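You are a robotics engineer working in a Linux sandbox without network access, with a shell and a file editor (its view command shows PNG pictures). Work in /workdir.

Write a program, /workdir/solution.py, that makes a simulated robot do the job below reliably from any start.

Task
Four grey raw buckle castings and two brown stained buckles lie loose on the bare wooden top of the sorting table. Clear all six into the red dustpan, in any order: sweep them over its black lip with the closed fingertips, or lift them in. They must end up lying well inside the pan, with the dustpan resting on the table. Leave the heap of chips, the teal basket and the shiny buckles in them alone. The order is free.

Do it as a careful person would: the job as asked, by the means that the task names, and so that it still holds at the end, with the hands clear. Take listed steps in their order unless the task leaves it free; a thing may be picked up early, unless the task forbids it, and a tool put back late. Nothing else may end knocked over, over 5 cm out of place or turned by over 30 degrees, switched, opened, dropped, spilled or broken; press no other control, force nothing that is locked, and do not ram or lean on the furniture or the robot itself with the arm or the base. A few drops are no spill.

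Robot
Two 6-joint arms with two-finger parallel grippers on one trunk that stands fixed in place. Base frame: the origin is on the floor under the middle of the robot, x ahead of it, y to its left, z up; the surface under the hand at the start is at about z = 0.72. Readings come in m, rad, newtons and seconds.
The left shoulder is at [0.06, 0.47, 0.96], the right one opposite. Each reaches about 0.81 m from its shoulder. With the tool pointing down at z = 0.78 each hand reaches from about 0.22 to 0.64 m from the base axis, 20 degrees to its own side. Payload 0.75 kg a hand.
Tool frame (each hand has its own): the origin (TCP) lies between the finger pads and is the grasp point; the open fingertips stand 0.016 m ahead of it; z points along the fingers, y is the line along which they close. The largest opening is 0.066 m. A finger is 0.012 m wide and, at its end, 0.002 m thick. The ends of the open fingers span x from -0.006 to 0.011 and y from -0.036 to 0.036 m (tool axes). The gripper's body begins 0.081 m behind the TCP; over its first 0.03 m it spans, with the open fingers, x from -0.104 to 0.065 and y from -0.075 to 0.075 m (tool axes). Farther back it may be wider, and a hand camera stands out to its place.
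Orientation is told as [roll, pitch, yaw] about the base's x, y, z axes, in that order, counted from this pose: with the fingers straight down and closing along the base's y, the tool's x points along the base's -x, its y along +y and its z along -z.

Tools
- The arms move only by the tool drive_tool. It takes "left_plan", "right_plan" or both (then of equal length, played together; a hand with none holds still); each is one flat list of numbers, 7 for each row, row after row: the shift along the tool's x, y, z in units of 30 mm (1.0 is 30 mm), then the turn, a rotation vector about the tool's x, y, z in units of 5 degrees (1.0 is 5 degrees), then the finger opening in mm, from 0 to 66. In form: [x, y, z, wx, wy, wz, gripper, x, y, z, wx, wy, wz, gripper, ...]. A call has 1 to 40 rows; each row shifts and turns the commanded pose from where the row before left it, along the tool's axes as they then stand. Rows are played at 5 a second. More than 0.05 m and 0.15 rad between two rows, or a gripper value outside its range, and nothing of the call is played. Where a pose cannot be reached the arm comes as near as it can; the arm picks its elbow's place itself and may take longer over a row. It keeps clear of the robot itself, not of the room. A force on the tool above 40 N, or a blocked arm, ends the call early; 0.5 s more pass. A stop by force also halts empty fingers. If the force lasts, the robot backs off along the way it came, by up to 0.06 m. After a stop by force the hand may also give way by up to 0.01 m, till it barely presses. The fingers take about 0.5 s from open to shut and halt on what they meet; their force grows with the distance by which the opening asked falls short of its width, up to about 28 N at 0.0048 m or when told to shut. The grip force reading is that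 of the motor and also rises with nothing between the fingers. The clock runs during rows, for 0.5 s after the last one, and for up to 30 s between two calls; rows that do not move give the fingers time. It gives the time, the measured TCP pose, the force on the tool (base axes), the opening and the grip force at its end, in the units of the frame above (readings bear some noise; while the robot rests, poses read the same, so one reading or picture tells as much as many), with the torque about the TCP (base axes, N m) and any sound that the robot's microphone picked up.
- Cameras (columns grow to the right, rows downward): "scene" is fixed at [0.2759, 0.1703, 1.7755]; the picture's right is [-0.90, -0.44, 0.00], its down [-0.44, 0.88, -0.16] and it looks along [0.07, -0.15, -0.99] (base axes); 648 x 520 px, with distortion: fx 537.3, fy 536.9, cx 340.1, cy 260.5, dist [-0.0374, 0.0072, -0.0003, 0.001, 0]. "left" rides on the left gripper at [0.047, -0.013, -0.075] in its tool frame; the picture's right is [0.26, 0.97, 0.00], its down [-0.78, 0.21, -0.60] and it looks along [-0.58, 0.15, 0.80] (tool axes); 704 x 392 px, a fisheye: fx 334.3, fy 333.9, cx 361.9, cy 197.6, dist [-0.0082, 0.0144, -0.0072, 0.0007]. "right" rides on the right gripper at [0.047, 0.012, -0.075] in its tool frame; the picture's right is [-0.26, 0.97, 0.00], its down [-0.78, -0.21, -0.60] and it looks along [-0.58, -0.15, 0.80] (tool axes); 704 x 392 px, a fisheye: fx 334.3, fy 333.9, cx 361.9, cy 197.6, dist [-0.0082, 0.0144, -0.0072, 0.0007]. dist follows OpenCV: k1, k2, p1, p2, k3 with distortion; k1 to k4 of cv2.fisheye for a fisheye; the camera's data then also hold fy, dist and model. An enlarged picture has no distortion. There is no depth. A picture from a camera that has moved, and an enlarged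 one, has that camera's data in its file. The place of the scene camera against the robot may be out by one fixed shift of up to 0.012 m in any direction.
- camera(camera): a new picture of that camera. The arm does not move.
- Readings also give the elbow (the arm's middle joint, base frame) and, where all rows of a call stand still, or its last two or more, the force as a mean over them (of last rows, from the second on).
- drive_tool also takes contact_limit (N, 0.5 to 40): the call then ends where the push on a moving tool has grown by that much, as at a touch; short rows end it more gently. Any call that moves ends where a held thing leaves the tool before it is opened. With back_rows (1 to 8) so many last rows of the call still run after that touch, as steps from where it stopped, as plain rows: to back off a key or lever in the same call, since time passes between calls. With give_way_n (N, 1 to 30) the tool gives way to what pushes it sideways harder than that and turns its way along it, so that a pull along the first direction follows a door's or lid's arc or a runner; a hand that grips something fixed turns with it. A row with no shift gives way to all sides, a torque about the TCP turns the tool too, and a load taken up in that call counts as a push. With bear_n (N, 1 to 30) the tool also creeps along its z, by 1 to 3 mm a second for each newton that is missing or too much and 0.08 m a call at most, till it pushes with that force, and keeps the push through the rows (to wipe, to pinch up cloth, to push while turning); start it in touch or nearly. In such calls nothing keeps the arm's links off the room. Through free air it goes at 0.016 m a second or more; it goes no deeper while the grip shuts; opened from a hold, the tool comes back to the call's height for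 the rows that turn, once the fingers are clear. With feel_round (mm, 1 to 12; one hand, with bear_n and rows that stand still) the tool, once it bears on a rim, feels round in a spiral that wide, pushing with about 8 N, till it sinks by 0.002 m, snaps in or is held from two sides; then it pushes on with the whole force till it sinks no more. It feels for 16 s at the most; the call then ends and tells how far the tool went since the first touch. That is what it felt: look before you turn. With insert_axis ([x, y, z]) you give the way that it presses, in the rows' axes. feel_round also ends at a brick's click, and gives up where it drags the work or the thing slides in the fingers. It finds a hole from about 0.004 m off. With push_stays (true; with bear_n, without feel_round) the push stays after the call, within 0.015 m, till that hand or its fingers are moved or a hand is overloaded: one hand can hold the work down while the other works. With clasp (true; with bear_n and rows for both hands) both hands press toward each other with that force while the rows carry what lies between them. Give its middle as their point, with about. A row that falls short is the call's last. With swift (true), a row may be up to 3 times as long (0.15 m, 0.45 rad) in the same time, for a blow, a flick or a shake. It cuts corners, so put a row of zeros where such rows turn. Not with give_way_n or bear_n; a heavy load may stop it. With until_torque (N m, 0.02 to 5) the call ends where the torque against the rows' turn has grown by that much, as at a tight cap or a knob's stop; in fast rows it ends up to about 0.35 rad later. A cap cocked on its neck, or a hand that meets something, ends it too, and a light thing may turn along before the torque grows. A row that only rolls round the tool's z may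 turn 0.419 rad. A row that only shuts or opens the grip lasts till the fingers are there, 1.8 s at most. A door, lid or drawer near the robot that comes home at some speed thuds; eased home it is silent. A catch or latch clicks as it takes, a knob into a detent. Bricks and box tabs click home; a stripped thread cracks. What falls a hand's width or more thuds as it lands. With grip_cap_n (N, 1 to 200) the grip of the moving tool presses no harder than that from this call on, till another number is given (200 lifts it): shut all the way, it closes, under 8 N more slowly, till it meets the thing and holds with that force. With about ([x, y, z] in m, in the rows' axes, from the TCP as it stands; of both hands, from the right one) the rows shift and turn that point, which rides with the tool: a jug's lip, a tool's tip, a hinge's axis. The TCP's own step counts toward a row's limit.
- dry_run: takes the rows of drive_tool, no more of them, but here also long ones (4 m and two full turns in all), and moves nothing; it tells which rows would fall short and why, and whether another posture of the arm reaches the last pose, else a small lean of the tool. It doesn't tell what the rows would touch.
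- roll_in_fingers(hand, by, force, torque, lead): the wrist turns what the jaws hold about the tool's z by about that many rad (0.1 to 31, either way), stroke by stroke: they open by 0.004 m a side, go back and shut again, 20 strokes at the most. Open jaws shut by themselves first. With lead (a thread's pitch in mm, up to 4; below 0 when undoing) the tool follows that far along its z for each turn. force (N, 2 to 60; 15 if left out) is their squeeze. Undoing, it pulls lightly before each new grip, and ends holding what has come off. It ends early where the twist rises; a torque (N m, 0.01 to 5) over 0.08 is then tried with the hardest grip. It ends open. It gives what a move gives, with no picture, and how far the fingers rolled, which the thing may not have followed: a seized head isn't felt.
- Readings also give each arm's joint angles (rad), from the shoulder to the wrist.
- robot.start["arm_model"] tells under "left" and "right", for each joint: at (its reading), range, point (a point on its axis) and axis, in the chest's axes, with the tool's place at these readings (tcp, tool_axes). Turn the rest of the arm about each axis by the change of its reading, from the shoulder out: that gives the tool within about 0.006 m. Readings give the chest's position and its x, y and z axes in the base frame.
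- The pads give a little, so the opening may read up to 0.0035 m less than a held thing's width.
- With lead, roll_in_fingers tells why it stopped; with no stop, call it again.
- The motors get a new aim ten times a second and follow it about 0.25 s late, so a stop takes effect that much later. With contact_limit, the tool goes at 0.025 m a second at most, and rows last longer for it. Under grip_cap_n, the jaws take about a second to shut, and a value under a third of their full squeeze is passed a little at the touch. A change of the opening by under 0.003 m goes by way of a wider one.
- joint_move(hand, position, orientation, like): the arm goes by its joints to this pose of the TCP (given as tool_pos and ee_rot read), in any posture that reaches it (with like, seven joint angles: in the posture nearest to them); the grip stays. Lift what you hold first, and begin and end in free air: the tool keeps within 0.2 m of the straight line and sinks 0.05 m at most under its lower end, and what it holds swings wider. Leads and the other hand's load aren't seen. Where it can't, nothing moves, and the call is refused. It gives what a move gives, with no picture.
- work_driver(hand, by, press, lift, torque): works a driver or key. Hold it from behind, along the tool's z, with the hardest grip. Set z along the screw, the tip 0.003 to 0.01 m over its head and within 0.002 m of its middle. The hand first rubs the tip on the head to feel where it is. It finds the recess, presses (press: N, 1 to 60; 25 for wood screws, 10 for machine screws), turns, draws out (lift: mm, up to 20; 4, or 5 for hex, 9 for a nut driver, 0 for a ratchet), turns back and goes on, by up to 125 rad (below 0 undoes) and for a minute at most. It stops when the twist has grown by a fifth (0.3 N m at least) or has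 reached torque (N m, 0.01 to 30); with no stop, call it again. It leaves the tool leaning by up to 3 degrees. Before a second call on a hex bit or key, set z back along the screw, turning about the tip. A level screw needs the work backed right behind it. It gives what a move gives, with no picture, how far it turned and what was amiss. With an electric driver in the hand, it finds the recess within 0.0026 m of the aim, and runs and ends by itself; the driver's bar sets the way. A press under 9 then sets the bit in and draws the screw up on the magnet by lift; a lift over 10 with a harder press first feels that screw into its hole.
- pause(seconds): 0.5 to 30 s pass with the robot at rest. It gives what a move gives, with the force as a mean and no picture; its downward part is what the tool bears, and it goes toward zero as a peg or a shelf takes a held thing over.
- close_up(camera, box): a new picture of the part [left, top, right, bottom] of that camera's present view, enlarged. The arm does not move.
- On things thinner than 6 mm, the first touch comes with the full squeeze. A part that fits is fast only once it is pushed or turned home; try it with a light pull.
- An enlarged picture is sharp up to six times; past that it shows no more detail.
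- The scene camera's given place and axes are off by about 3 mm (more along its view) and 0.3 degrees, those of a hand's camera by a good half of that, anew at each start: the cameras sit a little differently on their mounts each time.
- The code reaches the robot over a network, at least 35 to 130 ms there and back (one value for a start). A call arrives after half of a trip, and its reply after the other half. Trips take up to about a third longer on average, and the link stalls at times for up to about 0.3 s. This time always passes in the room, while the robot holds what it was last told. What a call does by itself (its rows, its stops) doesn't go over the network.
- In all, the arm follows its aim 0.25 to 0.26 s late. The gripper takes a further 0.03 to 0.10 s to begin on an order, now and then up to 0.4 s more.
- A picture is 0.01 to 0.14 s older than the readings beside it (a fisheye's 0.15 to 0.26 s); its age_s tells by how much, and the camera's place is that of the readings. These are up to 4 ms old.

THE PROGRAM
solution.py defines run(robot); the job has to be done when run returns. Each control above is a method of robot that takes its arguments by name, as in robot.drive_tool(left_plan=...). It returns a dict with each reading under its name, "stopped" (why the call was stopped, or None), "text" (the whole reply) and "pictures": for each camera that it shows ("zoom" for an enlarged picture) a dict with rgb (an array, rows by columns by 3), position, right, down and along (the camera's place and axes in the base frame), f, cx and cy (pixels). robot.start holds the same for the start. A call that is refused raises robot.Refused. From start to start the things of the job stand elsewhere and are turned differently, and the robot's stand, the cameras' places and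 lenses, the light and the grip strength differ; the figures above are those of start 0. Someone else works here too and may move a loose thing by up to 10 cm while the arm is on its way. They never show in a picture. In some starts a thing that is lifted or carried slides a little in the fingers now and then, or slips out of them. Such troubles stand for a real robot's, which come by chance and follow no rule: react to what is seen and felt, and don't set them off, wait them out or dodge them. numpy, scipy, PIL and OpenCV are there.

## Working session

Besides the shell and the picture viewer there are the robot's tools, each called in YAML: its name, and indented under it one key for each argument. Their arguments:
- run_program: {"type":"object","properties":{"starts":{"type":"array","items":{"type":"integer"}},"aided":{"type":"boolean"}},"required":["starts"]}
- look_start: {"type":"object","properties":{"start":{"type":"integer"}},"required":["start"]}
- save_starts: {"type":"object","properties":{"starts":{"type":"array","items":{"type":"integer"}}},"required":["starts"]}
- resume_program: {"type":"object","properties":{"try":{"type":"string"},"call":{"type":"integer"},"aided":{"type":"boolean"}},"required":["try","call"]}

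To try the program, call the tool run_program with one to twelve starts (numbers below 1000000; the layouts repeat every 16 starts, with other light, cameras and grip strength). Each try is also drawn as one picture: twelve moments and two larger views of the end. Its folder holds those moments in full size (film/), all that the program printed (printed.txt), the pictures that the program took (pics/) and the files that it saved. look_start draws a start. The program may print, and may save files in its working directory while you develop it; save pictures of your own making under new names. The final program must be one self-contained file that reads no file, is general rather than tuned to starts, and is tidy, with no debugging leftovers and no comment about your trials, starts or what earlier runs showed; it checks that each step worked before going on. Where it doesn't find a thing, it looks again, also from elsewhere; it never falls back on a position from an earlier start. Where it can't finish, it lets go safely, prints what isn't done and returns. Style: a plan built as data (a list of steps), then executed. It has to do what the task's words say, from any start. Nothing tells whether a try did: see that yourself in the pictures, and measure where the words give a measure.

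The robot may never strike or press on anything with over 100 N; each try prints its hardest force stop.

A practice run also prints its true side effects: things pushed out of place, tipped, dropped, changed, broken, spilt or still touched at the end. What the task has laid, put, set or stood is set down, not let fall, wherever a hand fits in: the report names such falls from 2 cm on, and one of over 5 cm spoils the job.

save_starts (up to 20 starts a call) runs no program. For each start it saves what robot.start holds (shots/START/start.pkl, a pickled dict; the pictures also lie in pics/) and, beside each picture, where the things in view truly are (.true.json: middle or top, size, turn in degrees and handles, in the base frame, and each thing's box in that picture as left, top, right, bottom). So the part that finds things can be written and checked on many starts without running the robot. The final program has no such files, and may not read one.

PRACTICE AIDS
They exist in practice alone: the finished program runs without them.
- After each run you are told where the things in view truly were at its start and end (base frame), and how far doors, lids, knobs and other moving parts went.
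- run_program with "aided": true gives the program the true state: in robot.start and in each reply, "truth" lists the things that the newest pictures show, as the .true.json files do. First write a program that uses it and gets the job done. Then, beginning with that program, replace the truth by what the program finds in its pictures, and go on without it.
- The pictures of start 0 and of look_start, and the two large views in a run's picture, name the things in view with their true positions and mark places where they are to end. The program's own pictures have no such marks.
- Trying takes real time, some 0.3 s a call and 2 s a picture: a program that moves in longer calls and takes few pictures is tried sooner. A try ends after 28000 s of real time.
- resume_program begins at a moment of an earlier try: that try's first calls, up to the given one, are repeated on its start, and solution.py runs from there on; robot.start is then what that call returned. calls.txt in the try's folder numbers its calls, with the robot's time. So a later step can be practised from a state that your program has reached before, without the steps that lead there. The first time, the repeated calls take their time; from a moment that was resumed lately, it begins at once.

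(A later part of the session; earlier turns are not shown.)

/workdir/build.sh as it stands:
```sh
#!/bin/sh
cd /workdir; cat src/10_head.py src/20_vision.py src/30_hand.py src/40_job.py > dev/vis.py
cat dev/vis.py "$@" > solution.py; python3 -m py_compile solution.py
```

```bash
cd /workdir && cat src/40_job.py
```

```text
# ------------------------------------------------------------------------------------- the job

PARKING = {"left": np.array([0.25, 0.64]), "right": np.array([0.25, -0.64])}
PAN_LOOKOUTS = [(-0.015, -0.09), (-0.015, 0.09), (-0.08, 0.09), (-0.08, -0.09)]     # pan frame
TABLE_LOOKOUTS = [(0.31, -0.33), (0.45, -0.33), (0.54, -0.20), (0.50, -0.06), (0.31, -0.10),
                  (0.31, 0.13), (0.44, 0.13), (0.55, 0.20), (0.57, 0.37), (0.44, 0.37), (0.31, 0.37)]
FIRM_LEAN = np.radians(9)       # with more lean only the fingers' corners hold a piece
LEAST_GAP = 0.004               # a grasp that passes the pan more closely is cramped
PAN_LEEWAY = 0.035              # how far the pan may be drawn from its place
MAX_FAILURES = 6                # with one piece at one place
MAX_PLANS = 24


@dataclass
class Errand:
    """One piece and the hand that deals with it, with what the steps learn on the way."""
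    hand: Hand
    piece: Placed
    grasp: Grasp
    width: float = 0.0          # of the piece, as pinched
    ground: float = 0.0         # the height that the fingertips read on the table
    low_at: np.ndarray = None   # where the hand was last low with the piece

    @property
    def has_turned(self):
        return abs(self.hand.opening - self.width) > 0.003


@dataclass
class Step:
    action: str
    arguments: tuple


def with_parking(tasks):
    """Join (hand, steps) tasks into one plan, in which a hand leaves before the other comes."""
    plan = []
    for (hand, steps), (next_hand, _) in zip(tasks, tasks[1:] + [(None, [])]):
        plan += steps
        if next_hand is not hand:
            plan.append(Step("park", (hand,)))
    return plan


@dataclass
class Job:
    robot: object
    hands: list
    pan: Placed = None
    loose: list = field(default_factory=list)       # pieces still to clear
    taken: list = field(default_factory=list)       # spots in the pan's frame where pieces lie
    failed: list = field(default_factory=list)      # errands that went wrong
    pan_drawn: np.ndarray = field(default_factory=lambda: np.zeros(2))
    scene_error: np.ndarray = field(default_factory=lambda: np.zeros(2))

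    # ---- looking

    @property
    def all_found(self):
        return self.pan is not None and len(self.loose) + len(self.taken) >= PIECE_COUNT

    def scene_view(self, box=None):
        if box is None:
            view = View(self.robot.camera(camera="scene")["pictures"]["scene"])
        else:
            view = View(self.robot.close_up(camera="scene", box=box)["pictures"]["zoom"])
        view.position[:2] += self.scene_error
        return view

    def correct_scene(self, shift):
        """A hand has found a piece so far from where the scene camera shows it: shift all alike."""
        if np.linalg.norm(self.scene_error + shift) < 0.022:
            self.scene_error = self.scene_error + shift
            for thing in [self.pan, *self.loose]:
                thing.xy = thing.xy + shift

    def survey(self):
        """Find the pan and the pieces with the scene camera, enlarged tile by tile."""
        whole = self.scene_view()
        self.pan, self.loose, self.taken = find_pan(whole), [], []
        if self.pan is None:
            self.execute(self.plan_search())
        if self.pan is None:
            return
        top = whole.from_above(WORK_AREA, 0.0008)
        size = np.array(whole.picture["rgb"].shape[1::-1])
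        spots = whole.pixels(above(grid(*np.linspace(*WORK_AREA, 30).T).reshape(-1, 2), 0))
        low, high = np.clip(spots.min(0), 0, size), np.clip(spots.max(0), 0, size)
        tile = (high - low) / 3
        for corner in low + tile * grid(range(3), range(3)).reshape(-1, 2):
            if ((spots > corner) & (spots < corner + tile)).all(1).sum() > 8:
                box = np.r_[np.maximum(corner - 4, 0), np.minimum(corner + tile + 4, size)]
                part = self.scene_view([int(edge) for edge in box]).from_above(WORK_AREA, top.cell)
                top.rgb[part.seen] = part.rgb[part.seen]
        pieces = find_pieces(top)[:PIECE_COUNT]
        self.loose = [piece for piece in pieces if not well_inside(self.pan, piece)]
        self.taken = [self.pan.to_local(piece.xy) for piece in pieces if well_inside(self.pan, piece)]
        if not self.loose and not self.all_found:
            self.execute(self.plan_search())

    def look_out(self, hand, pose):
        """Search a part of the table with a hand's camera, for the pan or for missing pieces."""
        if self.all_found:
            return
        hand.move(pose, TRAVEL_HEIGHT + 0.01, rest_rows=2)
        view = hand.look()
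        self.pan = self.pan or find_pan(view)
        if self.pan is None:
            return
        for piece in find_pieces(view.from_above(around(pose.xy + 0.05 * pose.forward, 0.16), 0.0007), 0.55):
            known = [other.xy for other in self.loose] + [self.pan.to_base(spot) for spot in self.taken]
            if not well_inside(self.pan, piece) and all(np.linalg.norm(piece.xy - xy) > 0.035 for xy in known):
                self.loose.append(piece)

    def find_again(self, piece, view, within):
        """The piece as a hand's picture shows it."""
        pieces = find_pieces(view.from_above(around(piece.xy, within + 0.03), 0.0005))
        distances = [np.linalg.norm(other.xy - piece.xy) for other in pieces]
        if min(distances, default=np.inf) > within:
            raise StepFailed("the piece is no longer where it was seen")
        return pieces[np.argmin(distances)]

    def follow_piece(self, errand, seen):
        pose, spin = errand.grasp.pose, wrap(2 * (seen.yaw - errand.piece.yaw)) / 2
        errand.grasp.pose = replace(pose, xy=seen.xy, heading=pose.heading + spin)
        errand.piece.xy, errand.piece.yaw = seen.xy, seen.yaw

    # ---- planning

    def nearest_hand(self, xy):
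        return min(self.hands, key=lambda hand: np.linalg.norm(xy - hand.shoulder[:2]))

    def failures_at(self, piece):
        return [errand for errand in self.failed if np.linalg.norm(errand.piece.xy - piece.xy) < 0.015]

    def best_grasp(self, hand, piece, pan=None, placed=None):
        """The best grasp on a piece, or what it would be with the pan or the piece placed otherwise."""
        pan, placed = pan or self.pan, placed or piece
        others = [other for other in self.loose if other is not piece]
        others += [Placed(pan.to_base(spot), 0.0) for spot in self.taken]
        failed_headings = [errand.grasp.pose.heading for errand in self.failures_at(placed) if errand.hand is hand]
        return choose_grasp(hand, placed, np.vstack([pan_obstacles(pan), piece_obstacles(others)]), failed_headings)

    def best_errand(self, piece):
        options = [Errand(hand, piece, self.best_grasp(hand, piece)) for hand in self.hands]
        return min((errand for errand in options if errand.grasp), default=None,
                   key=lambda errand: errand.grasp.cost + np.linalg.norm(piece.xy - errand.hand.shoulder[:2]))

    def is_cramped(self, grasp):
        return clearance(grasp.pose, grasp.opening, pan_obstacles(self.pan)) < LEAST_GAP

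    def better_place(self, errand):
        """Where to slide a piece that only a leaning hand can take, or None."""
        piece, pose = errand.piece, errand.grasp.pose
        if pose.lean <= FIRM_LEAN:
            return None
        best_cost, best_place = errand.grasp.cost, None
        for distance in np.arange(0.04, 0.13, 0.02):
            for direction in pose.heading + np.radians([180, 150, 210]):
                moved = Placed(piece.xy + turn(direction) @ [distance, 0], piece.yaw)
                way = np.linspace(piece.xy, moved.xy, 8)[1:]
                if moved.xy[0] < NEAREST_SAFE_X or any(on_pan(self.pan, xy, margin=0.02) for xy in way):
                    continue
                grasp = self.best_grasp(errand.hand, piece, placed=moved)
                if grasp and grasp.cost + distance < best_cost:
                    best_cost, best_place = grasp.cost + distance, moved.xy
        return best_place

    def shift_for_room(self, errand):
        """How to draw the pan away from a cramped piece, never toward the table's edge, or None."""
        if not self.is_cramped(errand.grasp) or on_pan(self.pan, errand.piece.xy):
            return None
        best_cost, best_shift = errand.grasp.cost - 0.3, None
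        for angle in np.radians(np.arange(-90, 91, 30)):
            shift = turn(angle) @ [PAN_LEEWAY, 0] - self.pan_drawn
            grasp = self.best_grasp(errand.hand, errand.piece, pan=Placed(self.pan.xy + shift, self.pan.yaw))
            if grasp.cost < best_cost:
                best_cost, best_shift = grasp.cost, shift
        return best_shift

    def plan_search(self):
        """Steps to look with the hands' cameras, first where the pan hides the table from above."""
        poses = [Pose(self.pan.to_base(local), self.pan.yaw) for local in PAN_LOOKOUTS] if self.pan else []
        poses += [Pose(np.array(xy)) for xy in TABLE_LOOKOUTS]
        tasks = []
        for pose in poses:
            hand = self.nearest_hand(pose.xy)
            pose.heading = hand.unwound(pose.xy, pose.heading)
            tasks.append((hand, [Step("look_out", (hand, pose if hand.reaches(pose) else hand.upright_at(pose.xy)))]))
        return with_parking(tasks)

    def plan_clearing(self):
        """Steps for the loose pieces, the nearest to the pan first and troublesome ones last.

        A far piece is only slid nearer, and for a cramped one only room is made: the next plan
        lifts those in.
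        """
        errands = [errand for errand in map(self.best_errand, self.loose)
                   if errand and len(self.failures_at(errand.piece)) < MAX_FAILURES]
        errands.sort(key=lambda errand: (self.is_cramped(errand.grasp), len(self.failures_at(errand.piece)),
                                         np.linalg.norm(errand.piece.xy - self.pan.xy)))
        tasks = []
        for errand in errands:
            shift = self.shift_for_room(errand)
            if shift is not None:
                hand = self.nearest_hand(self.pan.xy)
                tasks.append((hand, [Step("make_room", (hand, shift))]))
                break
            place = self.better_place(errand)
            steps = [Step(action, (errand,)) for action in ("approach", "straddle", "pinch")]
            if place is None:
                steps += [Step("carry", (errand,)), Step("set_down", (errand,))]
            else:
                steps.append(Step("slide", (errand, place - errand.piece.xy)))
            tasks.append((errand.hand, steps + [Step("release", (errand,))]))
        return with_parking(tasks)

    def plan_recovery(self, failed_step):
        """Steps that leave both hands empty and out of the way."""
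        subject = failed_step.arguments[0]
        steps = [Step(action, (subject,)) for action in ("put_back", "release") if isinstance(subject, Errand)]
        return steps + [Step("park", (hand,)) for hand in self.hands]

    def execute(self, plan):
        """Run the steps in turn, up to the first that fails."""
        for step in plan:
            if not self.attempt(step):
                self.failed += [subject for subject in step.arguments if isinstance(subject, Errand)]
                for remedy in self.plan_recovery(step):
                    if not self.attempt(remedy):
                        self.attempt(remedy)
                return

    def attempt(self, step):
        try:
            getattr(self, step.action)(*step.arguments)
        except (StepFailed, self.robot.Refused) as failure:
            print(f"{step.action}: {failure}")
            return False
        return True

    # ---- the steps

    def park(self, hand):
        if np.linalg.norm(hand.tip - above(PARKING[hand.side], PARKING_HEIGHT)) < 0.06:
            return
        hand.rise_to(TRAVEL_HEIGHT)
        hand.opening_asked = FULL_OPENING
        hand.move(Pose(PARKING[hand.side]), PARKING_HEIGHT)

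    def approach(self, errand):
        """Look at the piece from two places: that tells where it lies and how the hand truly stands."""
        hand, piece = errand.hand, errand.piece
        was_cramped = self.is_cramped(errand.grasp)
        pose = errand.grasp.pose = replace(errand.grasp.pose, xy=piece.xy)
        pose = pose.backed_off(VIEWING_HEIGHT, further=0.01)
        inward = np.sign(pose.sideways @ (hand.shoulder[:2] - pose.xy)) or 1
        hand.opening_asked = FULL_OPENING
        hand.hover(pose.shifted(0.035 * inward * pose.sideways), VIEWING_HEIGHT + 0.005)
        first = hand.look()
        hand.move(pose, VIEWING_HEIGHT, speed=0.07, rest_rows=1)
        second = hand.look()
        skew = measure_skew(first, second, around(pose.xy + 0.06 * pose.forward, 0.15), hand.skew)
        if skew is not None:
            hand.skew = skew
        second.correct(hand.skew)
        seen = self.find_again(piece, second, within=0.035)
        self.correct_scene(seen.xy - piece.xy)
        self.follow_piece(errand, seen)
        self.pan = find_pan(self.scene_view(), self.pan)
        if self.is_cramped(errand.grasp) and not was_cramped:
            raise StepFailed("the pan is in the way")

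    def straddle(self, errand):
        """Put the open fingertips on the table on either side of the piece."""
        hand, grasp = errand.hand, errand.grasp
        hand.opening_asked = grasp.opening
        hand.move(grasp.pose.backed_off(0.04), 0.04, speed=0.08)
        for _ in range(3):
            hand.sink_toward(grasp.pose.backed_off(0.016), 0.026, rest_rows=1)
            self.follow_piece(errand, self.find_again(errand.piece, hand.look(), within=0.015))
            hand.sink_toward(grasp.pose, 0.016)
            hand.sink_toward(grasp.pose, 0.009)
            hand.touch_down()
            hand.ease_off()
            self.follow_piece(errand, self.find_again(errand.piece, hand.look(), within=0.015))
            along, across = (errand.piece.xy - hand.tip[:2]) @ turn(grasp.pose.heading)
            if abs(along) < 0.005 and abs(across) < 0.007:
                return
            hand.rise_to(0.04)
        raise StepFailed("the fingers did not come down beside the piece")

    def pinch(self, errand):
        """Shut the fingers; if one sticks on the table, take more of the push away."""
        hand, widest = errand.hand, errand.grasp.span + 0.002
        errand.ground, errand.low_at = min(hand.height, 0.003), hand.tip[:2]
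        self.pan = find_pan(self.scene_view(), self.pan)
        hand.set_opening(0.0)
        if hand.opening > widest:
            hand.move_up(0.004)
            hand.wait_for_fingers()
        errand.width = hand.opening
        if not 0.024 < errand.width < widest:
            raise StepFailed("the fingers did not close on the piece's sides")

    def check_hold(self, errand):
        if not errand.hand.holds_something or errand.has_turned:
            raise StepFailed("the piece has slipped in the fingers")

    def slide(self, errand, shift):
        """Draw the pinched piece over the table, which keeps it from turning in the fingers."""
        hand = errand.hand
        hand.move_up(errand.ground + hand.RISING_LAG - hand.aim_height)
        hand.move_by(np.r_[shift, 0], speed=0.08)
        errand.low_at = hand.tip[:2]
        self.check_hold(errand)
        self.lower(errand, errand.ground + 0.003)

    def carry(self, errand):
        """Carry the piece over a free spot in the pan, no higher than the way needs."""
        hand = errand.hand
        goal = hand.upright_at(choose_spot(self.pan, self.taken, hand.tip[:2], hand))
        for xy, height in choose_route(self.pan, hand.tip[:2], goal.xy):
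            if hand.height < 0.04:
                errand.low_at = hand.tip[:2]
            hand.rise_to(height)
            self.check_hold(errand)
            hand.move(replace(hand.upright_at(xy), heading=goal.heading), height + hand.RISING_LAG, speed=0.12)
        errand.low_at = goal.xy
        self.check_hold(errand)
        self.loose.remove(errand.piece)
        self.taken.append(self.pan.to_local(goal.xy))

    def set_down(self, errand):
        """Lower the piece to the pan's floor, without the push that would drag the pan along."""
        overhang = PIECE_HALF_WIDTH * np.sin(abs(errand.hand.pose.lean))
        self.lower(errand, errand.ground + PAN_FLOOR_HEIGHT + overhang)

    def lower(self, errand, ground):
        hand = errand.hand
        hanging = 2 * PIECE_HALF_LENGTH if errand.has_turned else 0.014
        if hand.height > ground + hanging:
            hand.sink_toward(hand.pose, ground + hanging)
        if hand.feel_down(lowest=ground + 0.004):
            hand.ease_off()

    def release(self, errand):
        """Open a little and rise; a piece that stands on its edge is tipped over first."""
        hand = errand.hand
        if hand.holds_something:
            on_edge = hand.opening < 0.012
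            hand.set_opening(hand.opening + 0.010)
            if on_edge:
                inward = hand.pose.sideways @ (self.pan.to_base([PAN_FLOOR_END / 2, 0]) - hand.tip[:2])
                hand.move_by(np.r_[np.copysign(0.02, inward) * hand.pose.sideways, 0], speed=0.04)
        hand.rise_to(TRAVEL_HEIGHT)

    def put_back(self, errand):
        """Set a piece that is still in the fingers down where the hand was last low."""
        hand = errand.hand
        hand.wait_for_fingers()
        if not hand.holds_something:
            return
        if hand.height > 0.04:
            hand.move_by(np.r_[errand.low_at - hand.tip[:2], 0])
        self.lower(errand, errand.ground)

    def make_room(self, hand, shift):
        """Draw the pan along with the closed fingertips on its floor."""
        self.pan = find_pan(self.scene_view(), self.pan)
        spot = choose_spot(self.pan, self.taken, self.pan.to_base([PAN_FLOOR_END / 2, 0]), hand)
        pose = replace(hand.upright_at(spot), lean=max(hand.upright_at(xy).lean for xy in (spot, spot + 1.5 * shift)))
        hand.opening_asked = 0.0
        hand.hover(pose, VIEWING_HEIGHT)
        hand.sink_toward(pose, 0.018)
        hand.touch_down()
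        self.pan_drawn = self.pan_drawn + shift
        hand.move_by(np.r_[shift, 0], speed=0.04)


def run(robot):
    job = Job(robot, [Hand(robot, side) for side in ("left", "right")])
    job.execute([Step("park", (hand,)) for hand in job.hands])
    job.survey()
    for _ in range(MAX_PLANS):
        plan = job.plan_clearing()
        if not plan:
            break
        job.execute(plan)
        job.survey()
    if job.pan is None:
        print("Not done: the dustpan was not found.")
    elif len(job.taken) < PIECE_COUNT:
        print(f"Not done: {len(job.taken)} of {PIECE_COUNT} pieces are seen well inside the pan, "
              f"{len(job.loose)} outside it.")
    else:
        print("Done: all six pieces lie well inside the dustpan.")
```

```bash
cd /workdir && cat src/10_head.py; cat dev/trace.py dev/drop.py; ls runs
```

```text
"""Clear four raw castings and two stained buckles from the table into the dustpan.

The scene camera finds the pieces and the pan. From that a plan is built, a list of steps that
lifts one piece after the other in. Each step checks its result; when one fails, the hand lets go
safely, the table is surveyed again and a new plan is built for what is left.
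"""
from dataclasses import dataclass, field, replace

import cv2
import numpy as np
from scipy.ndimage import map_coordinates
from scipy.optimize import least_squares, minimize
from scipy.spatial.transform import Rotation

# The room (base frame, m).
TABLE_Z = 0.72
WORK_AREA = np.array([[0.20, -0.46], [0.80, 0.56]])
NEAREST_SAFE_X = 0.30                   # nearer to the robot, the table's edge is close
PIECE_COUNT = 6

# A piece in its own frame: x across, y along it. Half sizes take in a casting's fins and sprue.
THICKNESS = 0.004
PIECE_HALF_WIDTH = 0.016
PIECE_HALF_LENGTH = 0.0255

# The pan in its own frame: x from the back wall to the lip, y across.
PAN_HALF_WIDTH = 0.121
PAN_FLOOR_END = 0.170
PAN_LIP_END = 0.215
PAN_FLOOR_HEIGHT = 0.004
PAN_WALL_HEIGHT = 0.052
HANDLE_LENGTH = 0.128
HANDLE_HALF_WIDTH = 0.012
HANDLE_HEIGHT = 0.064

# The hand.
FINGERS_DOWN = np.diag([-1.0, 1.0, -1.0])
TIP = np.array([0.002, 0.0, 0.016])     # middle of the fingertips, tool frame
WRIST_TO_TIP = 0.216
WRIST_REACH = 0.575                     # short of a straight elbow, where force readings run wild
FULL_OPENING = 0.066
GRIP_FORCE = 9

# Heights of the fingertips over the table.
LOW_HEIGHT = 0.016
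VIEWING_HEIGHT = 0.08
TRAVEL_HEIGHT = 0.11
PARKING_HEIGHT = 0.28


class StepFailed(Exception):
    """A step did not have the result that the next one needs."""


# ---------------------------------------------------------------------------------- geometry

def turn(angle):
    c, s = np.cos(angle), np.sin(angle)
    return np.array([[c, -s], [s, c]])


def wrap(angle):
    return (angle + np.pi) % (2 * np.pi) - np.pi


def rotation(vector):
    return Rotation.from_rotvec(vector).as_matrix()


def rotation_vector(matrix):
    return Rotation.from_matrix(matrix).as_rotvec()


def above(xy, height):
    """The point or points at a height over the table."""
    xy = np.asarray(xy, float)
    return np.concatenate([xy, np.broadcast_to(TABLE_Z + height, xy.shape[:-1])[..., None]], -1)


def grid(xs, ys):
    return np.stack(np.meshgrid(xs, ys), -1)


@dataclass(eq=False)
class Placed:
    """Something that lies flat on the table."""
    xy: np.ndarray
    yaw: float

    def to_base(self, local):
        return self.xy + np.asarray(local) @ turn(self.yaw).T

    def to_local(self, xy):
        return (np.asarray(xy) - self.xy) @ turn(self.yaw)




# ---- development tracing (not part of the final program)
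import pickle as _pickle, time as _time
np.set_printoptions(precision=4, suppress=True, linewidth=200)
_LINES, _PICS = [], []
def _log(s): _LINES.append(s)
_drive = Hand.drive
def _traced_drive(self, tcp, axes, heading, speed, rest_rows=0):
    try: _drive(self, tcp, axes, heading, speed, rest_rows)
    finally:
        p = self.pose; r = self._reply
        _log(f"{r['time_s']:6.1f} {self.side[0]} tip {p.xy[0]*1000:.1f} {p.xy[1]*1000:.1f} h {self.height*1000:.1f} hd {np.degrees(p.heading):.0f} ln {np.degrees(p.lean):.1f} roll {np.degrees(self.axes[2,1]):.1f} lag {' '.join('%.1f' % v for v in (self.tcp - tcp) * 1000)} F {r[self.side + '_wrist_force']} op {self.opening*1000:.1f} {r['stopped'] or ''}")
Hand.drive = _traced_drive
_read = Hand.read
def _traced_read(self, reply): self._reply = reply; _read(self, reply)
Hand.read = _traced_read
_skew = measure_skew
def measure_skew(*a):
    s = _skew(*a); _log('   skew ' + ('NONE' if s is None else str(np.degrees(rotation_vector(s)).round(2)))); return s
_find_pan = find_pan
def find_pan(*a, **k):
    p = _find_pan(*a, **k); _log('   pan ' + ('NONE' if p is None else f'{p.to_base([0.0435, 0])} {np.degrees(p.yaw):.1f}')); return p
_find_pieces = find_pieces
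def find_pieces(top, *a, **k):
    ps = _find_pieces(top, *a, **k); e = EdgeMap(top)
    _log('   pieces ' + '; '.join(f'{p.xy[0]*1000:.1f} {p.xy[1]*1000:.1f} {np.degrees(p.yaw):.0f}d s={e.fit(np.r_[p.xy, p.yaw]):.2f}' for p in ps)); return ps
def _wrap_step(name):
    f = getattr(Job, name)
    def g(self, subject, *more):
        _log(f'-- {name} {more or ""}' + (f' {subject.piece.xy} hd {np.degrees(subject.grasp.pose.heading):.0f} ln {np.degrees(subject.grasp.pose.lean):.0f} op {subject.grasp.opening:.3f} cost {subject.grasp.cost:.2f}' if isinstance(subject, Errand) and name in ('approach', 'pinch') else ''))
        try: f(self, subject, *more)
        except Exception as e: _log(f'!! {name}: {e}'); raise
    setattr(Job, name, g)
for _n in [n for n in ('park', 'approach', 'straddle', 'pinch', 'slide', 'carry', 'set_down', 'release', 'put_back', 'look_out', 'make_room') if hasattr(Job, n)]: _wrap_step(_n)
_run = run
def run(robot):
    try: _run(robot)
    finally: open('trace.txt', 'w').write('\n'.join(_LINES) + '\n')

# ---- dev harness: let the first carries drop their piece on the way
MAX_PLANS = 12
_carry = Job.carry
_drops = {'n': 0}
def _dropping_carry(self, errand):
    hand = errand.hand
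    rng = np.random.default_rng(int(abs(self.robot.start['left_tool_pos'][0]) * 1e4) + _drops['n'])
    behind = self.pan.to_local(errand.piece.xy)[0] < 0
    key = 'b' if behind else 'f'
    if _drops.get(key, 0) >= (2 if behind else 1): return _carry(self, errand)
    _drops[key] = _drops.get(key, 0) + 1; _drops['n'] += 1
    side = np.sign(self.pan.to_local(errand.piece.xy)[1])
    local = [rng.uniform(-0.04, 0.005), side * rng.uniform(0.025, 0.075)] if behind else [rng.uniform(0.15, 0.225), rng.uniform(-0.06, 0.06)]
    print('drop at', np.round(local, 3))
    h = 0.07 if behind else 0.016
    hand.rise_to(h)
    hand.move(hand.upright_at(self.pan.to_base(local)), h + 0.01, speed=0.12)
    hand.set_opening(0.05)
    raise StepFailed('dropped on purpose')
Job.carry = _dropping_carry
002_start0
003_start0
003_start1
003_start3
003_start6
004_start0
004_start1
004_start3
005_start0
005_start1
005_start2
005_start4
005_start5
005_start7
006_start10
006_start11
006_start12
006_start13
006_start8
006_start9
007_start14
007_start15
007_start16
007_start17
007_start18
007_start19
```

```bash
cd /workdir && cp -r src dev/src_007 && ./build.sh dev/trace.py && tail -5 solution.py
```

```text
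for _n in [n for n in ('park', 'approach', 'straddle', 'pinch', 'slide', 'carry', 'set_down', 'release', 'put_back', 'look_out', 'make_room') if hasattr(Job, n)]: _wrap_step(_n)
_run = run
def run(robot):
    try: _run(robot)
    finally: open('trace.txt', 'w').write('\n'.join(_LINES) + '\n')
```

run_program:
  starts: [35,38,40,41,42,43,44,45]

```text
start 35: the program ran to its end; ended at 216 s after 205 calls; force stops 0; side effects: none; picture: runs/008_start35/film.png
truly, at the start (base frame, m): raw buckle casting middle [0.406, 0.296, 0.722], turned -13.0 degrees; dustpan middle [0.38, -0.058, 0.752], turned 90.0 degrees; raw buckle casting middle [0.469, 0.309, 0.722], turned -16.0 degrees; raw buckle casting middle [0.543, 0.094, 0.722], turned -16.0 degrees; raw buckle casting middle [0.496, 0.181, 0.722], turned 167.0 degrees; stained buckle middle [0.44, -0.21, 0.722], turned 90.0 degrees; stained buckle middle [0.32, -0.21, 0.722], turned 90.0 degrees
truly, at the end (base frame, m): raw buckle casting middle [0.33, 0.011, 0.726], turned 29.0 degrees; dustpan middle [0.38, -0.058, 0.752], turned 90.0 degrees; raw buckle casting middle [0.441, -0.047, 0.726], turned 37.0 degrees; raw buckle casting middle [0.438, 0.002, 0.726], turned -50.0 degrees; raw buckle casting middle [0.391, 0.0, 0.726], turned -145.0 degrees; stained buckle middle [0.332, -0.064, 0.725], turned 148.0 degrees; stained buckle middle [0.384, -0.051, 0.725], turned 142.0 degrees
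carry: stopped in row 7 (right hand): the held thing left the tool; the commanded pose is now the measured one
Done: all six pieces lie well inside the dustpan.

start 38: the program ran to its end; ended at 227 s after 206 calls; force stops 0; side effects: none; picture: runs/008_start38/film.png
truly, at the start (base frame, m): raw buckle casting middle [0.429, 0.255, 0.722], turned -28.0 degrees; dustpan middle [0.38, -0.108, 0.752], turned 90.0 degrees; raw buckle casting middle [0.458, 0.121, 0.722], turned -108.0 degrees; raw buckle casting middle [0.499, 0.224, 0.722], turned -30.0 degrees; raw buckle casting middle [0.566, 0.179, 0.722], turned -89.0 degrees; stained buckle middle [0.44, -0.26, 0.722], turned 90.0 degrees; stained buckle middle [0.32, -0.26, 0.722], turned 90.0 degrees
truly, at the end (base frame, m): raw buckle casting middle [0.44, -0.1, 0.726], turned 33.0 degrees; dustpan middle [0.38, -0.107, 0.752], turned 90.0 degrees; raw buckle casting middle [0.388, -0.053, 0.726], turned -149.0 degrees; raw buckle casting middle [0.324, -0.04, 0.726], turned 27.0 degrees; raw buckle casting middle [0.442, -0.052, 0.726], turned -145.0 degrees; stained buckle middle [0.384, -0.097, 0.725], turned 139.0 degrees; stained buckle middle [0.324, -0.1, 0.725], turned 144.0 degrees
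Done: all six pieces lie well inside the dustpan.

start 40: the program ran to its end; ended at 432 s after 414 calls; force stops 0; side effects: dustpan was pushed out of place; picture: runs/008_start40/film.png
truly, at the start (base frame, m): raw buckle casting middle [0.504, 0.266, 0.722], turned -40.0 degrees; dustpan middle [0.38, -0.058, 0.752], turned 90.0 degrees; raw buckle casting middle [0.357, 0.224, 0.722], turned -94.0 degrees; raw buckle casting middle [0.607, 0.239, 0.722], turned -17.0 degrees; raw buckle casting middle [0.444, 0.295, 0.722], turned 22.0 degrees; stained buckle middle [0.44, -0.21, 0.722], turned 90.0 degrees; stained buckle middle [0.32, -0.21, 0.722], turned 90.0 degrees
truly, at the end (base frame, m): raw buckle casting middle [0.429, -0.071, 0.726], turned -141.0 degrees; dustpan middle [0.439, -0.126, 0.752], turned 103.0 degrees; raw buckle casting middle [0.372, -0.084, 0.726], turned -145.0 degrees; raw buckle casting middle [0.477, -0.054, 0.726], turned -48.0 degrees; raw buckle casting middle [0.381, -0.131, 0.726], turned 33.0 degrees; stained buckle middle [0.502, -0.113, 0.725], turned 128.0 degrees; stained buckle middle [0.442, -0.119, 0.725], turned 51.0 degrees
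approach: the pan is in the way
approach: the pan is in the way
approach: the piece is no longer where it was seen
straddle: the piece is no longer where it was seen
Done: all six pieces lie well inside the dustpan.

start 41: the program ran to its end; ended at 235 s after 227 calls; force stops 0; side effects: none; picture: runs/008_start41/film.png
truly, at the start (base frame, m): raw buckle casting middle [0.495, 0.346, 0.722], turned 52.0 degrees; dustpan middle [0.38, -0.008, 0.752], turned 90.0 degrees; raw buckle casting middle [0.372, 0.392, 0.722], turned 148.0 degrees; raw buckle casting middle [0.435, 0.233, 0.722], turned -62.0 degrees; raw buckle casting middle [0.576, 0.135, 0.722], turned -83.0 degrees; stained buckle middle [0.44, -0.16, 0.722], turned 90.0 degrees; stained buckle middle [0.32, -0.16, 0.722], turned 90.0 degrees; buckle middle [0.694, 0.551, 0.744], turned -135.0 degrees; buckle middle [0.74, 0.497, 0.745], turned 27.0 degrees; buckle middle [0.692, 0.6, 0.751], turned -82.0 degrees; sample tray middle [0.69, -0.2, 0.747], turned -180.0 degrees; buckle middle [0.737, 0.555, 0.754], turned -91.0 degrees
truly, at the end (base frame, m): raw buckle casting middle [0.378, 0.057, 0.726], turned 38.0 degrees; dustpan middle [0.379, -0.009, 0.752], turned 90.0 degrees; raw buckle casting middle [0.429, 0.06, 0.726], turned 42.0 degrees; raw buckle casting middle [0.325, 0.055, 0.726], turned -148.0 degrees; raw buckle casting middle [0.437, -0.006, 0.726], turned -142.0 degrees; stained buckle middle [0.38, -0.003, 0.725], turned 146.0 degrees; stained buckle middle [0.324, -0.001, 0.725], turned 150.0 degrees
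Done: all six pieces lie well inside the dustpan.

start 42: the program ran to its end; ended at 265 s after 255 calls; force stops 0; side effects: none; picture: runs/008_start42/film.png
truly, at the start (base frame, m): raw buckle casting middle [0.426, 0.255, 0.722], turned -88.0 degrees; dustpan middle [0.38, -0.008, 0.752], turned 90.0 degrees; raw buckle casting middle [0.434, 0.394, 0.722], turned -1.0 degrees; raw buckle casting middle [0.601, 0.148, 0.722], turned 89.0 degrees; raw buckle casting middle [0.644, 0.31, 0.722], turned 129.0 degrees; stained buckle middle [0.44, -0.16, 0.722], turned 90.0 degrees; stained buckle middle [0.32, -0.16, 0.722], turned 90.0 degrees; sample tray middle [0.69, -0.2, 0.747], turned -180.0 degrees
truly, at the end (base frame, m): raw buckle casting middle [0.326, 0.054, 0.726], turned -149.0 degrees; dustpan middle [0.38, -0.008, 0.752], turned 90.0 degrees; raw buckle casting middle [0.38, 0.06, 0.726], turned 37.0 degrees; raw buckle casting middle [0.437, 0.05, 0.726], turned 41.0 degrees; raw buckle casting middle [0.439, -0.001, 0.726], turned 38.0 degrees; stained buckle middle [0.377, 0.002, 0.725], turned 147.0 degrees; stained buckle middle [0.32, 0.002, 0.725], turned 153.0 degrees
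Done: all six pieces lie well inside the dustpan.

start 43: the program ran to its end; ended at 233 s after 234 calls; force stops 0; side effects: none; picture: runs/008_start43/film.png
truly, at the start (base frame, m): raw buckle casting middle [0.433, 0.368, 0.722], turned 37.0 degrees; dustpan middle [0.38, -0.058, 0.752], turned 90.0 degrees; raw buckle casting middle [0.351, 0.179, 0.722], turned 52.0 degrees; raw buckle casting middle [0.495, 0.201, 0.722], turned -103.0 degrees; raw buckle casting middle [0.6, 0.132, 0.722], turned -163.0 degrees; stained buckle middle [0.44, -0.21, 0.722], turned 90.0 degrees; stained buckle middle [0.32, -0.21, 0.722], turned 90.0 degrees
truly, at the end (base frame, m): raw buckle casting middle [0.434, 0.005, 0.726], turned 39.0 degrees; dustpan middle [0.38, -0.058, 0.752], turned 90.0 degrees; raw buckle casting middle [0.322, 0.008, 0.726], turned 29.0 degrees; raw buckle casting middle [0.383, -0.006, 0.726], turned -146.0 degrees; raw buckle casting middle [0.438, -0.059, 0.726], turned -144.0 degrees; stained buckle middle [0.379, -0.05, 0.725], turned 143.0 degrees; stained buckle middle [0.323, -0.047, 0.725], turned 148.0 degrees
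Done: all six pieces lie well inside the dustpan.

start 44: the program ran to its end; ended at 200 s after 197 calls; force stops 0; side effects: none; picture: runs/008_start44/film.png
truly, at the start (base frame, m): raw buckle casting middle [0.401, 0.144, 0.722], turned 98.0 degrees; dustpan middle [0.38, -0.058, 0.752], turned 90.0 degrees; raw buckle casting middle [0.325, 0.299, 0.722], turned 86.0 degrees; raw buckle casting middle [0.533, 0.229, 0.722], turned 105.0 degrees; raw buckle casting middle [0.419, 0.306, 0.722], turned -96.0 degrees; stained buckle middle [0.44, -0.21, 0.722], turned 90.0 degrees; stained buckle middle [0.32, -0.21, 0.722], turned 90.0 degrees
truly, at the end (base frame, m): raw buckle casting middle [0.322, 0.003, 0.726], turned 28.0 degrees; dustpan middle [0.38, -0.058, 0.752], turned 90.0 degrees; raw buckle casting middle [0.431, 0.003, 0.726], turned 39.0 degrees; raw buckle casting middle [0.381, 0.003, 0.726], turned 35.0 degrees; raw buckle casting middle [0.435, -0.061, 0.726], turned -144.0 degrees; stained buckle middle [0.382, -0.048, 0.725], turned 144.0 degrees; stained buckle middle [0.322, -0.048, 0.725], turned 149.0 degrees
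Done: all six pieces lie well inside the dustpan.

start 45: the program ran to its end; ended at 275 s after 252 calls; force stops 0; side effects: none; picture: runs/008_start45/film.png
truly, at the start (base frame, m): raw buckle casting middle [0.377, 0.175, 0.722], turned -99.0 degrees; dustpan middle [0.38, -0.058, 0.752], turned 90.0 degrees; raw buckle casting middle [0.372, 0.348, 0.722], turned -43.0 degrees; raw buckle casting middle [0.569, 0.149, 0.722], turned -3.0 degrees; raw buckle casting middle [0.562, 0.077, 0.722], turned 29.0 degrees; stained buckle middle [0.44, -0.21, 0.722], turned 90.0 degrees; stained buckle middle [0.32, -0.21, 0.722], turned 90.0 degrees
truly, at the end (base frame, m): raw buckle casting middle [0.336, -0.003, 0.726], turned -149.0 degrees; dustpan middle [0.38, -0.058, 0.752], turned 90.0 degrees; raw buckle casting middle [0.39, -0.001, 0.726], turned -146.0 degrees; raw buckle casting middle [0.449, -0.054, 0.726], turned -55.0 degrees; raw buckle casting middle [0.445, 0.003, 0.726], turned -41.0 degrees; stained buckle middle [0.336, -0.051, 0.725], turned 147.0 degrees; stained buckle middle [0.394, -0.051, 0.725], turned 141.0 degrees
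Done: all six pieces lie well inside the dustpan.
```

```bash
cd /workdir && cat runs/008_start40/printed.txt; grep -n -E "^(--|!!|   pan|   pieces)" runs/008_start40/trace.txt | cut -c1-220 | head -170
```

```text
approach: the pan is in the way
approach: the pan is in the way
approach: the piece is no longer where it was seen
straddle: the piece is no longer where it was seen
Done: all six pieces lie well inside the dustpan.
1:-- park 
3:-- park 
5:   pan [ 0.3849 -0.0589] 90.0
6:   pieces 506.4 263.9 -39d s=0.75; 358.6 225.3 -93d s=0.75; 451.2 292.7 21d s=0.75; 612.7 235.9 -17d s=0.74; 325.3 -211.6 91d s=0.66; 446.0 -211.4 91d s=0.62
7:-- approach  [ 0.3253 -0.2116] hd 1 ln 0 op 0.052 cost -0.13
12:   pieces 318.4 -208.6 92d s=0.76
13:   pan [ 0.4006 -0.1388] 95.7
14:!! approach: the pan is in the way
15:-- put_back 
17:-- release 
19:-- park 
20:-- park 
22:   pan [ 0.3992 -0.139 ] 95.6
23:   pieces 318.4 -208.8 90d s=0.77; 444.2 295.7 22d s=0.75; 351.5 228.2 -93d s=0.75; 605.5 239.0 -18d s=0.75; 499.5 267.0 -40d s=0.74; 439.3 -208.3 91d s=0.66
24:-- approach  [0.3515 0.2282] hd -3 ln 0 op 0.052 cost -0.14
29:   pieces 354.3 232.3 -93d s=0.75
30:   pan [ 0.402  -0.1348] 95.6
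31:-- straddle 
34:   pieces 354.8 232.1 -94d s=0.79
41:   pieces 354.6 232.4 -94d s=0.78
42:-- pinch  [0.3546 0.2324] hd -4 ln 0 op 0.052 cost -0.14
43:   pan [ 0.402  -0.1348] 95.6
45:-- carry 
49:-- set_down 
54:-- release 
58:-- approach  [0.5023 0.2711] hd 50 ln 0 op 0.042 cost 0.03
63:   pieces 501.1 266.3 -40d s=0.78; 445.6 295.6 21d s=0.68
64:   pan [ 0.4008 -0.1396] 95.6
65:-- straddle 
68:   pieces 500.8 266.2 -40d s=0.82
76:   pieces 500.9 266.9 -39d s=0.81
77:-- pinch  [0.5009 0.2669] hd 51 ln 0 op 0.042 cost 0.03
78:   pan [ 0.4008 -0.1396] 95.6
80:-- carry 
84:-- set_down 
89:-- release 
93:-- approach  [0.6071 0.2383] hd -18 ln 8 op 0.066 cost 0.25
98:   pieces 606.5 237.5 -17d s=0.76
99:   pan [ 0.4002 -0.1404] 95.6
100:-- straddle 
103:   pieces 607.0 237.5 -17d s=0.81
111:   pieces 606.8 237.7 -17d s=0.82
112:-- pinch  [0.6068 0.2377] hd -17 ln 8 op 0.066 cost 0.25
113:   pan [ 0.4002 -0.1404] 95.6
115:-- carry 
120:-- set_down 
124:-- release 
128:-- approach  [0.4452 0.2942] hd -68 ln 0 op 0.052 cost -0.12
133:   pieces 447.9 296.8 22d s=0.75
134:   pan [ 0.4029 -0.1379] 95.6
135:-- straddle 
138:   pieces 447.1 296.3 22d s=0.77
145:   pieces 447.2 296.2 22d s=0.80
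146:-- pinch  [0.4472 0.2962] hd -68 ln 0 op 0.052 cost -0.12
147:   pan [ 0.4029 -0.1379] 95.6
149:-- carry 
153:-- set_down 
157:-- release 
161:-- park 
163:-- approach  [ 0.3221 -0.2077] hd 90 ln 8 op 0.066 cost 0.48
168:   pieces 319.8 -211.9 91d s=0.76
169:   pan [ 0.4006 -0.142 ] 95.6
170:-- straddle 
173:   pieces 318.6 -209.5 91d s=0.78
180:   pieces 317.5 -209.3 91d s=0.73
181:-- pinch  [ 0.3175 -0.2093] hd 91 ln 8 op 0.066 cost 0.48
182:   pan [ 0.4006 -0.142 ] 95.6
184:-- carry 
187:-- set_down 
193:-- release 
196:-- make_room (array([0.   , 0.035]),)
197:   pan [ 0.4006 -0.142 ] 95.6
208:-- park 
212:   pan [ 0.4032 -0.1142] 98.2
213:   pieces 395.8 -53.4 -144d s=0.82; 338.3 -62.8 -150d s=0.82; 443.9 -45.5 -52d s=0.81; 408.1 -106.0 47d s=0.81; 348.2 -117.6 30d s=0.80; 440.7 -211.5 91d s=0.61
214:-- approach  [ 0.4407 -0.2115] hd 169 ln 40 op 0.042 cost 1.50
219:   pieces 453.4 -216.4 85d s=0.64
220:   pan [ 0.4159 -0.1192] 98.2
221:!! approach: the pan is in the way
222:-- put_back 
224:-- release 
226:-- park 
227:-- park 
229:   pan [ 0.4159 -0.1192] 98.2
230:   pieces 408.6 -58.3 -144d s=0.82; 351.0 -67.7 -150d s=0.82; 456.8 -50.4 -51d s=0.82; 360.5 -122.7 29d s=0.81; 420.9 -110.9 48d s=0.81; 456.6 -216.3 -90d s=0.58
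231:-- approach  [ 0.4566 -0.2163] hd 12 ln 0 op 0.052 cost 1.50
236:   pieces 
237:!! approach: the piece is no longer where it was seen
238:-- put_back 
240:-- release 
242:-- park 
243:-- park 
245:   pan [ 0.4159 -0.1192] 98.2
246:   pieces 408.6 -58.3 -144d s=0.82; 351.0 -67.7 -149d s=0.82; 456.8 -50.4 -51d s=0.81; 360.2 -122.8 29d s=0.81; 420.9 -110.9 48d s=0.81; 456.6 -216.3 -90d s=0.58
247:-- approach  [ 0.4566 -0.2163] hd 168 ln 36 op 0.042 cost 1.55
252:   pieces 452.8 -209.2 89d s=0.68
253:   pan [ 0.4121 -0.112 ] 98.2
254:-- straddle 
257:   pieces 452.3 -214.7 90d s=0.67
266:   pieces 
267:!! straddle: the piece is no longer where it was seen
268:-- put_back 
270:-- release 
272:-- park 
273:-- park 
275:   pan [ 0.4121 -0.1119] 98.2
276:   pieces 404.7 -51.1 -144d s=0.82; 452.8 -43.3 -51d s=0.82; 347.2 -60.5 -150d s=0.81; 417.0 -103.8 47d s=0.81; 357.0 -115.4 30d s=0.81; 449.5 -209.2 91d s=0.60
277:-- make_room (array([ 0.  , -0.07]),)
278:   pan [ 0.4121 -0.1119] 98.2
289:-- park 
292:   pan [ 0.4072 -0.1749] 96.5
293:   pieces 402.0 -114.0 -147d s=0.83; 450.3 -107.4 -54d s=0.82; 344.4 -121.5 -150d s=0.81; 412.7 -166.9 46d s=0.80; 352.2 -176.8 27d s=0.79; 449.5 -229.9 96d s=0.54
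294:-- make_room (array([0.  , 0.07]),)
295:   pan [ 0.4072 -0.1749] 96.5
306:-- park 
310:   pan [ 0.4171 -0.1123] 101.6
311:   pieces 406.2 -51.9 -141d s=0.83; 453.9 -41.3 -48d s=0.82; 349.5 -64.5 -145d s=0.82; 421.5 -103.7 51d s=0.81; 362.5 -118.8 33d s=0.81
312:-- look_out (Pose(xy=array([ 0.517 , -0.1515]), heading=np.float64(1.7730509428001593), lean=0.0),)
314:   pieces 449.3 -38.5 -49d s=0.85; 356.4 -115.3 32d s=0.63
315:-- look_out (Pose(xy=array([ 0.3407, -0.1877]), heading=np.float64(1.7730509428001588), lean=0.0),)
317:   pieces 402.4 -45.1 -141d s=0.79; 344.5 -58.9 -145d s=0.77; 357.6 -114.4 32d s=0.75; 444.0 -226.8 97d s=0.59
318:-- look_out (Pose(xy=array([ 0.3537, -0.2514]), heading=np.float64(1.7730509428001597), lean=0.0),)
319:-- look_out (Pose(xy=array([ 0.5301, -0.2152]), heading=np.float64(1.773050942800159), lean=0.0),)
320:-- look_out (Pose(xy=array([ 0.31, -0.33]), heading=np.float64(0.0), lean=0.0),)
321:-- look_out (Pose(xy=array([ 0.45, -0.33]), heading=np.float64(1.6653345369377348e-16), lean=0.0),)
322:-- look_out (Pose(xy=array([ 0.54, -0.2 ]), heading=np.float64(-1.1102230246251565e-16), lean=0.0),)
323:-- look_out (Pose(xy=array([ 0.5 , -0.06]), heading=np.float64(0.7502320572022255), lean=np.float64(0.13962634015954636)),)
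324:-- look_out (Pose(xy=array([ 0.31, -0.1 ]), heading=np.float64(-1.1102230246251565e-16), lean=0.0),)
325:-- park 
328:-- look_out (Pose(xy=array([0.31, 0.13]), heading=np.float64(-1.1102230246251565e-16), lean=0.0),)
329:-- look_out (Pose(xy=array([0.44, 0.13]), heading=np.float64(0.0), lean=0.0),)
330:-- look_out (Pose(xy=array([0.55, 0.2 ]), heading=np.float64(2.220446049250313e-16), lean=0.0),)
331:-- look_out (Pose(xy=array([0.57, 0.37]), heading=np.float64(1.942890293094024e-16), lean=0.0),)
332:-- look_out (Pose(xy=array([0.44, 0.37]), heading=np.float64(5.551115123125783e-17), lean=0.0),)
333:-- look_out (Pose(xy=array([0.31, 0.37]), heading=np.float64(-5.551115123125783e-17), lean=0.0),)
334:-- park 
335:-- make_room (array([ 0.0303, -0.0175]),)
336:   pan [ 0.4171 -0.1123] 101.6
347:-- park 
351:   pan [ 0.4427 -0.1264] 101.6
352:   pieces 432.8 -65.8 -142d s=0.83; 376.1 -78.5 -145d s=0.82; 480.6 -55.4 -49d s=0.82; 388.9 -132.7 33d s=0.81; 448.0 -117.7 51d s=0.81
353:-- look_out (Pose(xy=array([ 0.5426, -0.1656]), heading=np.float64(1.7730755607833597), lean=0.0),)
355:   pieces 476.0 -52.9 -50d s=0.86; 382.2 -129.1 31d s=0.63
356:-- look_out (Pose(xy=array([ 0.3663, -0.2017]), heading=np.float64(1.7730755607833597), lean=0.0),)
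358:   pieces 428.6 -60.0 -142d s=0.80; 370.7 -73.3 -146d s=0.79; 383.8 -128.7 32d s=0.76; 443.8 -227.2 98d s=0.73
359:-- look_out (Pose(xy=array([ 0.3794, -0.2654]), heading=np.float64(1.7730755607833597), lean=0.0),)
360:-- look_out (Pose(xy=array([ 0.5557, -0.2293]), heading=np.float64(1.7730755607833593), lean=0.0),)
361:-- look_out (Pose(xy=array([ 0.31, -0.33]), heading=np.float64(0.0), lean=0.0),)
362:-- look_out (Pose(xy=array([ 0.45, -0.33]), heading=np.float64(1.6653345369377348e-16), lean=0.0),)
363:-- look_out (Pose(xy=array([ 0.54, -0.2 ]), heading=np.float64(-1.1102230246251565e-16), lean=0.0),)
364:-- look_out (Pose(xy=array([ 0.5 , -0.06]), heading=np.float64(0.7502320572022255), lean=np.float64(0.13962634015954636)),)
365:-- look_out (Pose(xy=array([ 0.31, -0.1 ]), heading=np.float64(-1.1102230246251565e-16), lean=0.0),)
366:-- park 
369:-- look_out (Pose(xy=array([0.31, 0.13]), heading=np.float64(-1.1102230246251565e-16), lean=0.0),)
370:-- look_out (Pose(xy=array([0.44, 0.13]), heading=np.float64(0.0), lean=0.0),)
371:-- look_out (Pose(xy=array([0.55, 0.2 ]), heading=np.float64(2.220446049250313e-16), lean=0.0),)
372:-- look_out (Pose(xy=array([0.57, 0.37]), heading=np.float64(1.942890293094024e-16), lean=0.0),)
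373:-- look_out (Pose(xy=array([0.44, 0.37]), heading=np.float64(5.551115123125783e-17), lean=0.0),)
374:-- look_out (Pose(xy=array([0.31, 0.37]), heading=np.float64(-5.551115123125783e-17), lean=0.0),)
375:-- park 
376:-- approach  [ 0.4438 -0.2272] hd 8 ln 20 op 0.042 cost 1.00
381:   pieces 439.1 -222.4 97d s=0.83
382:   pan [ 0.438  -0.1216] 101.6
383:-- straddle 
386:   pieces 437.1 -222.0 97d s=0.82
392:   pieces 436.6 -221.6 97d s=0.78
393:-- pinch  [ 0.4366 -0.2216] hd 7 ln 20 op 0.042 cost 1.00
394:   pan [ 0.438  -0.1216] 101.6
396:-- slide (array([-0.0316, -0.0245]),)
405:-- release 
```

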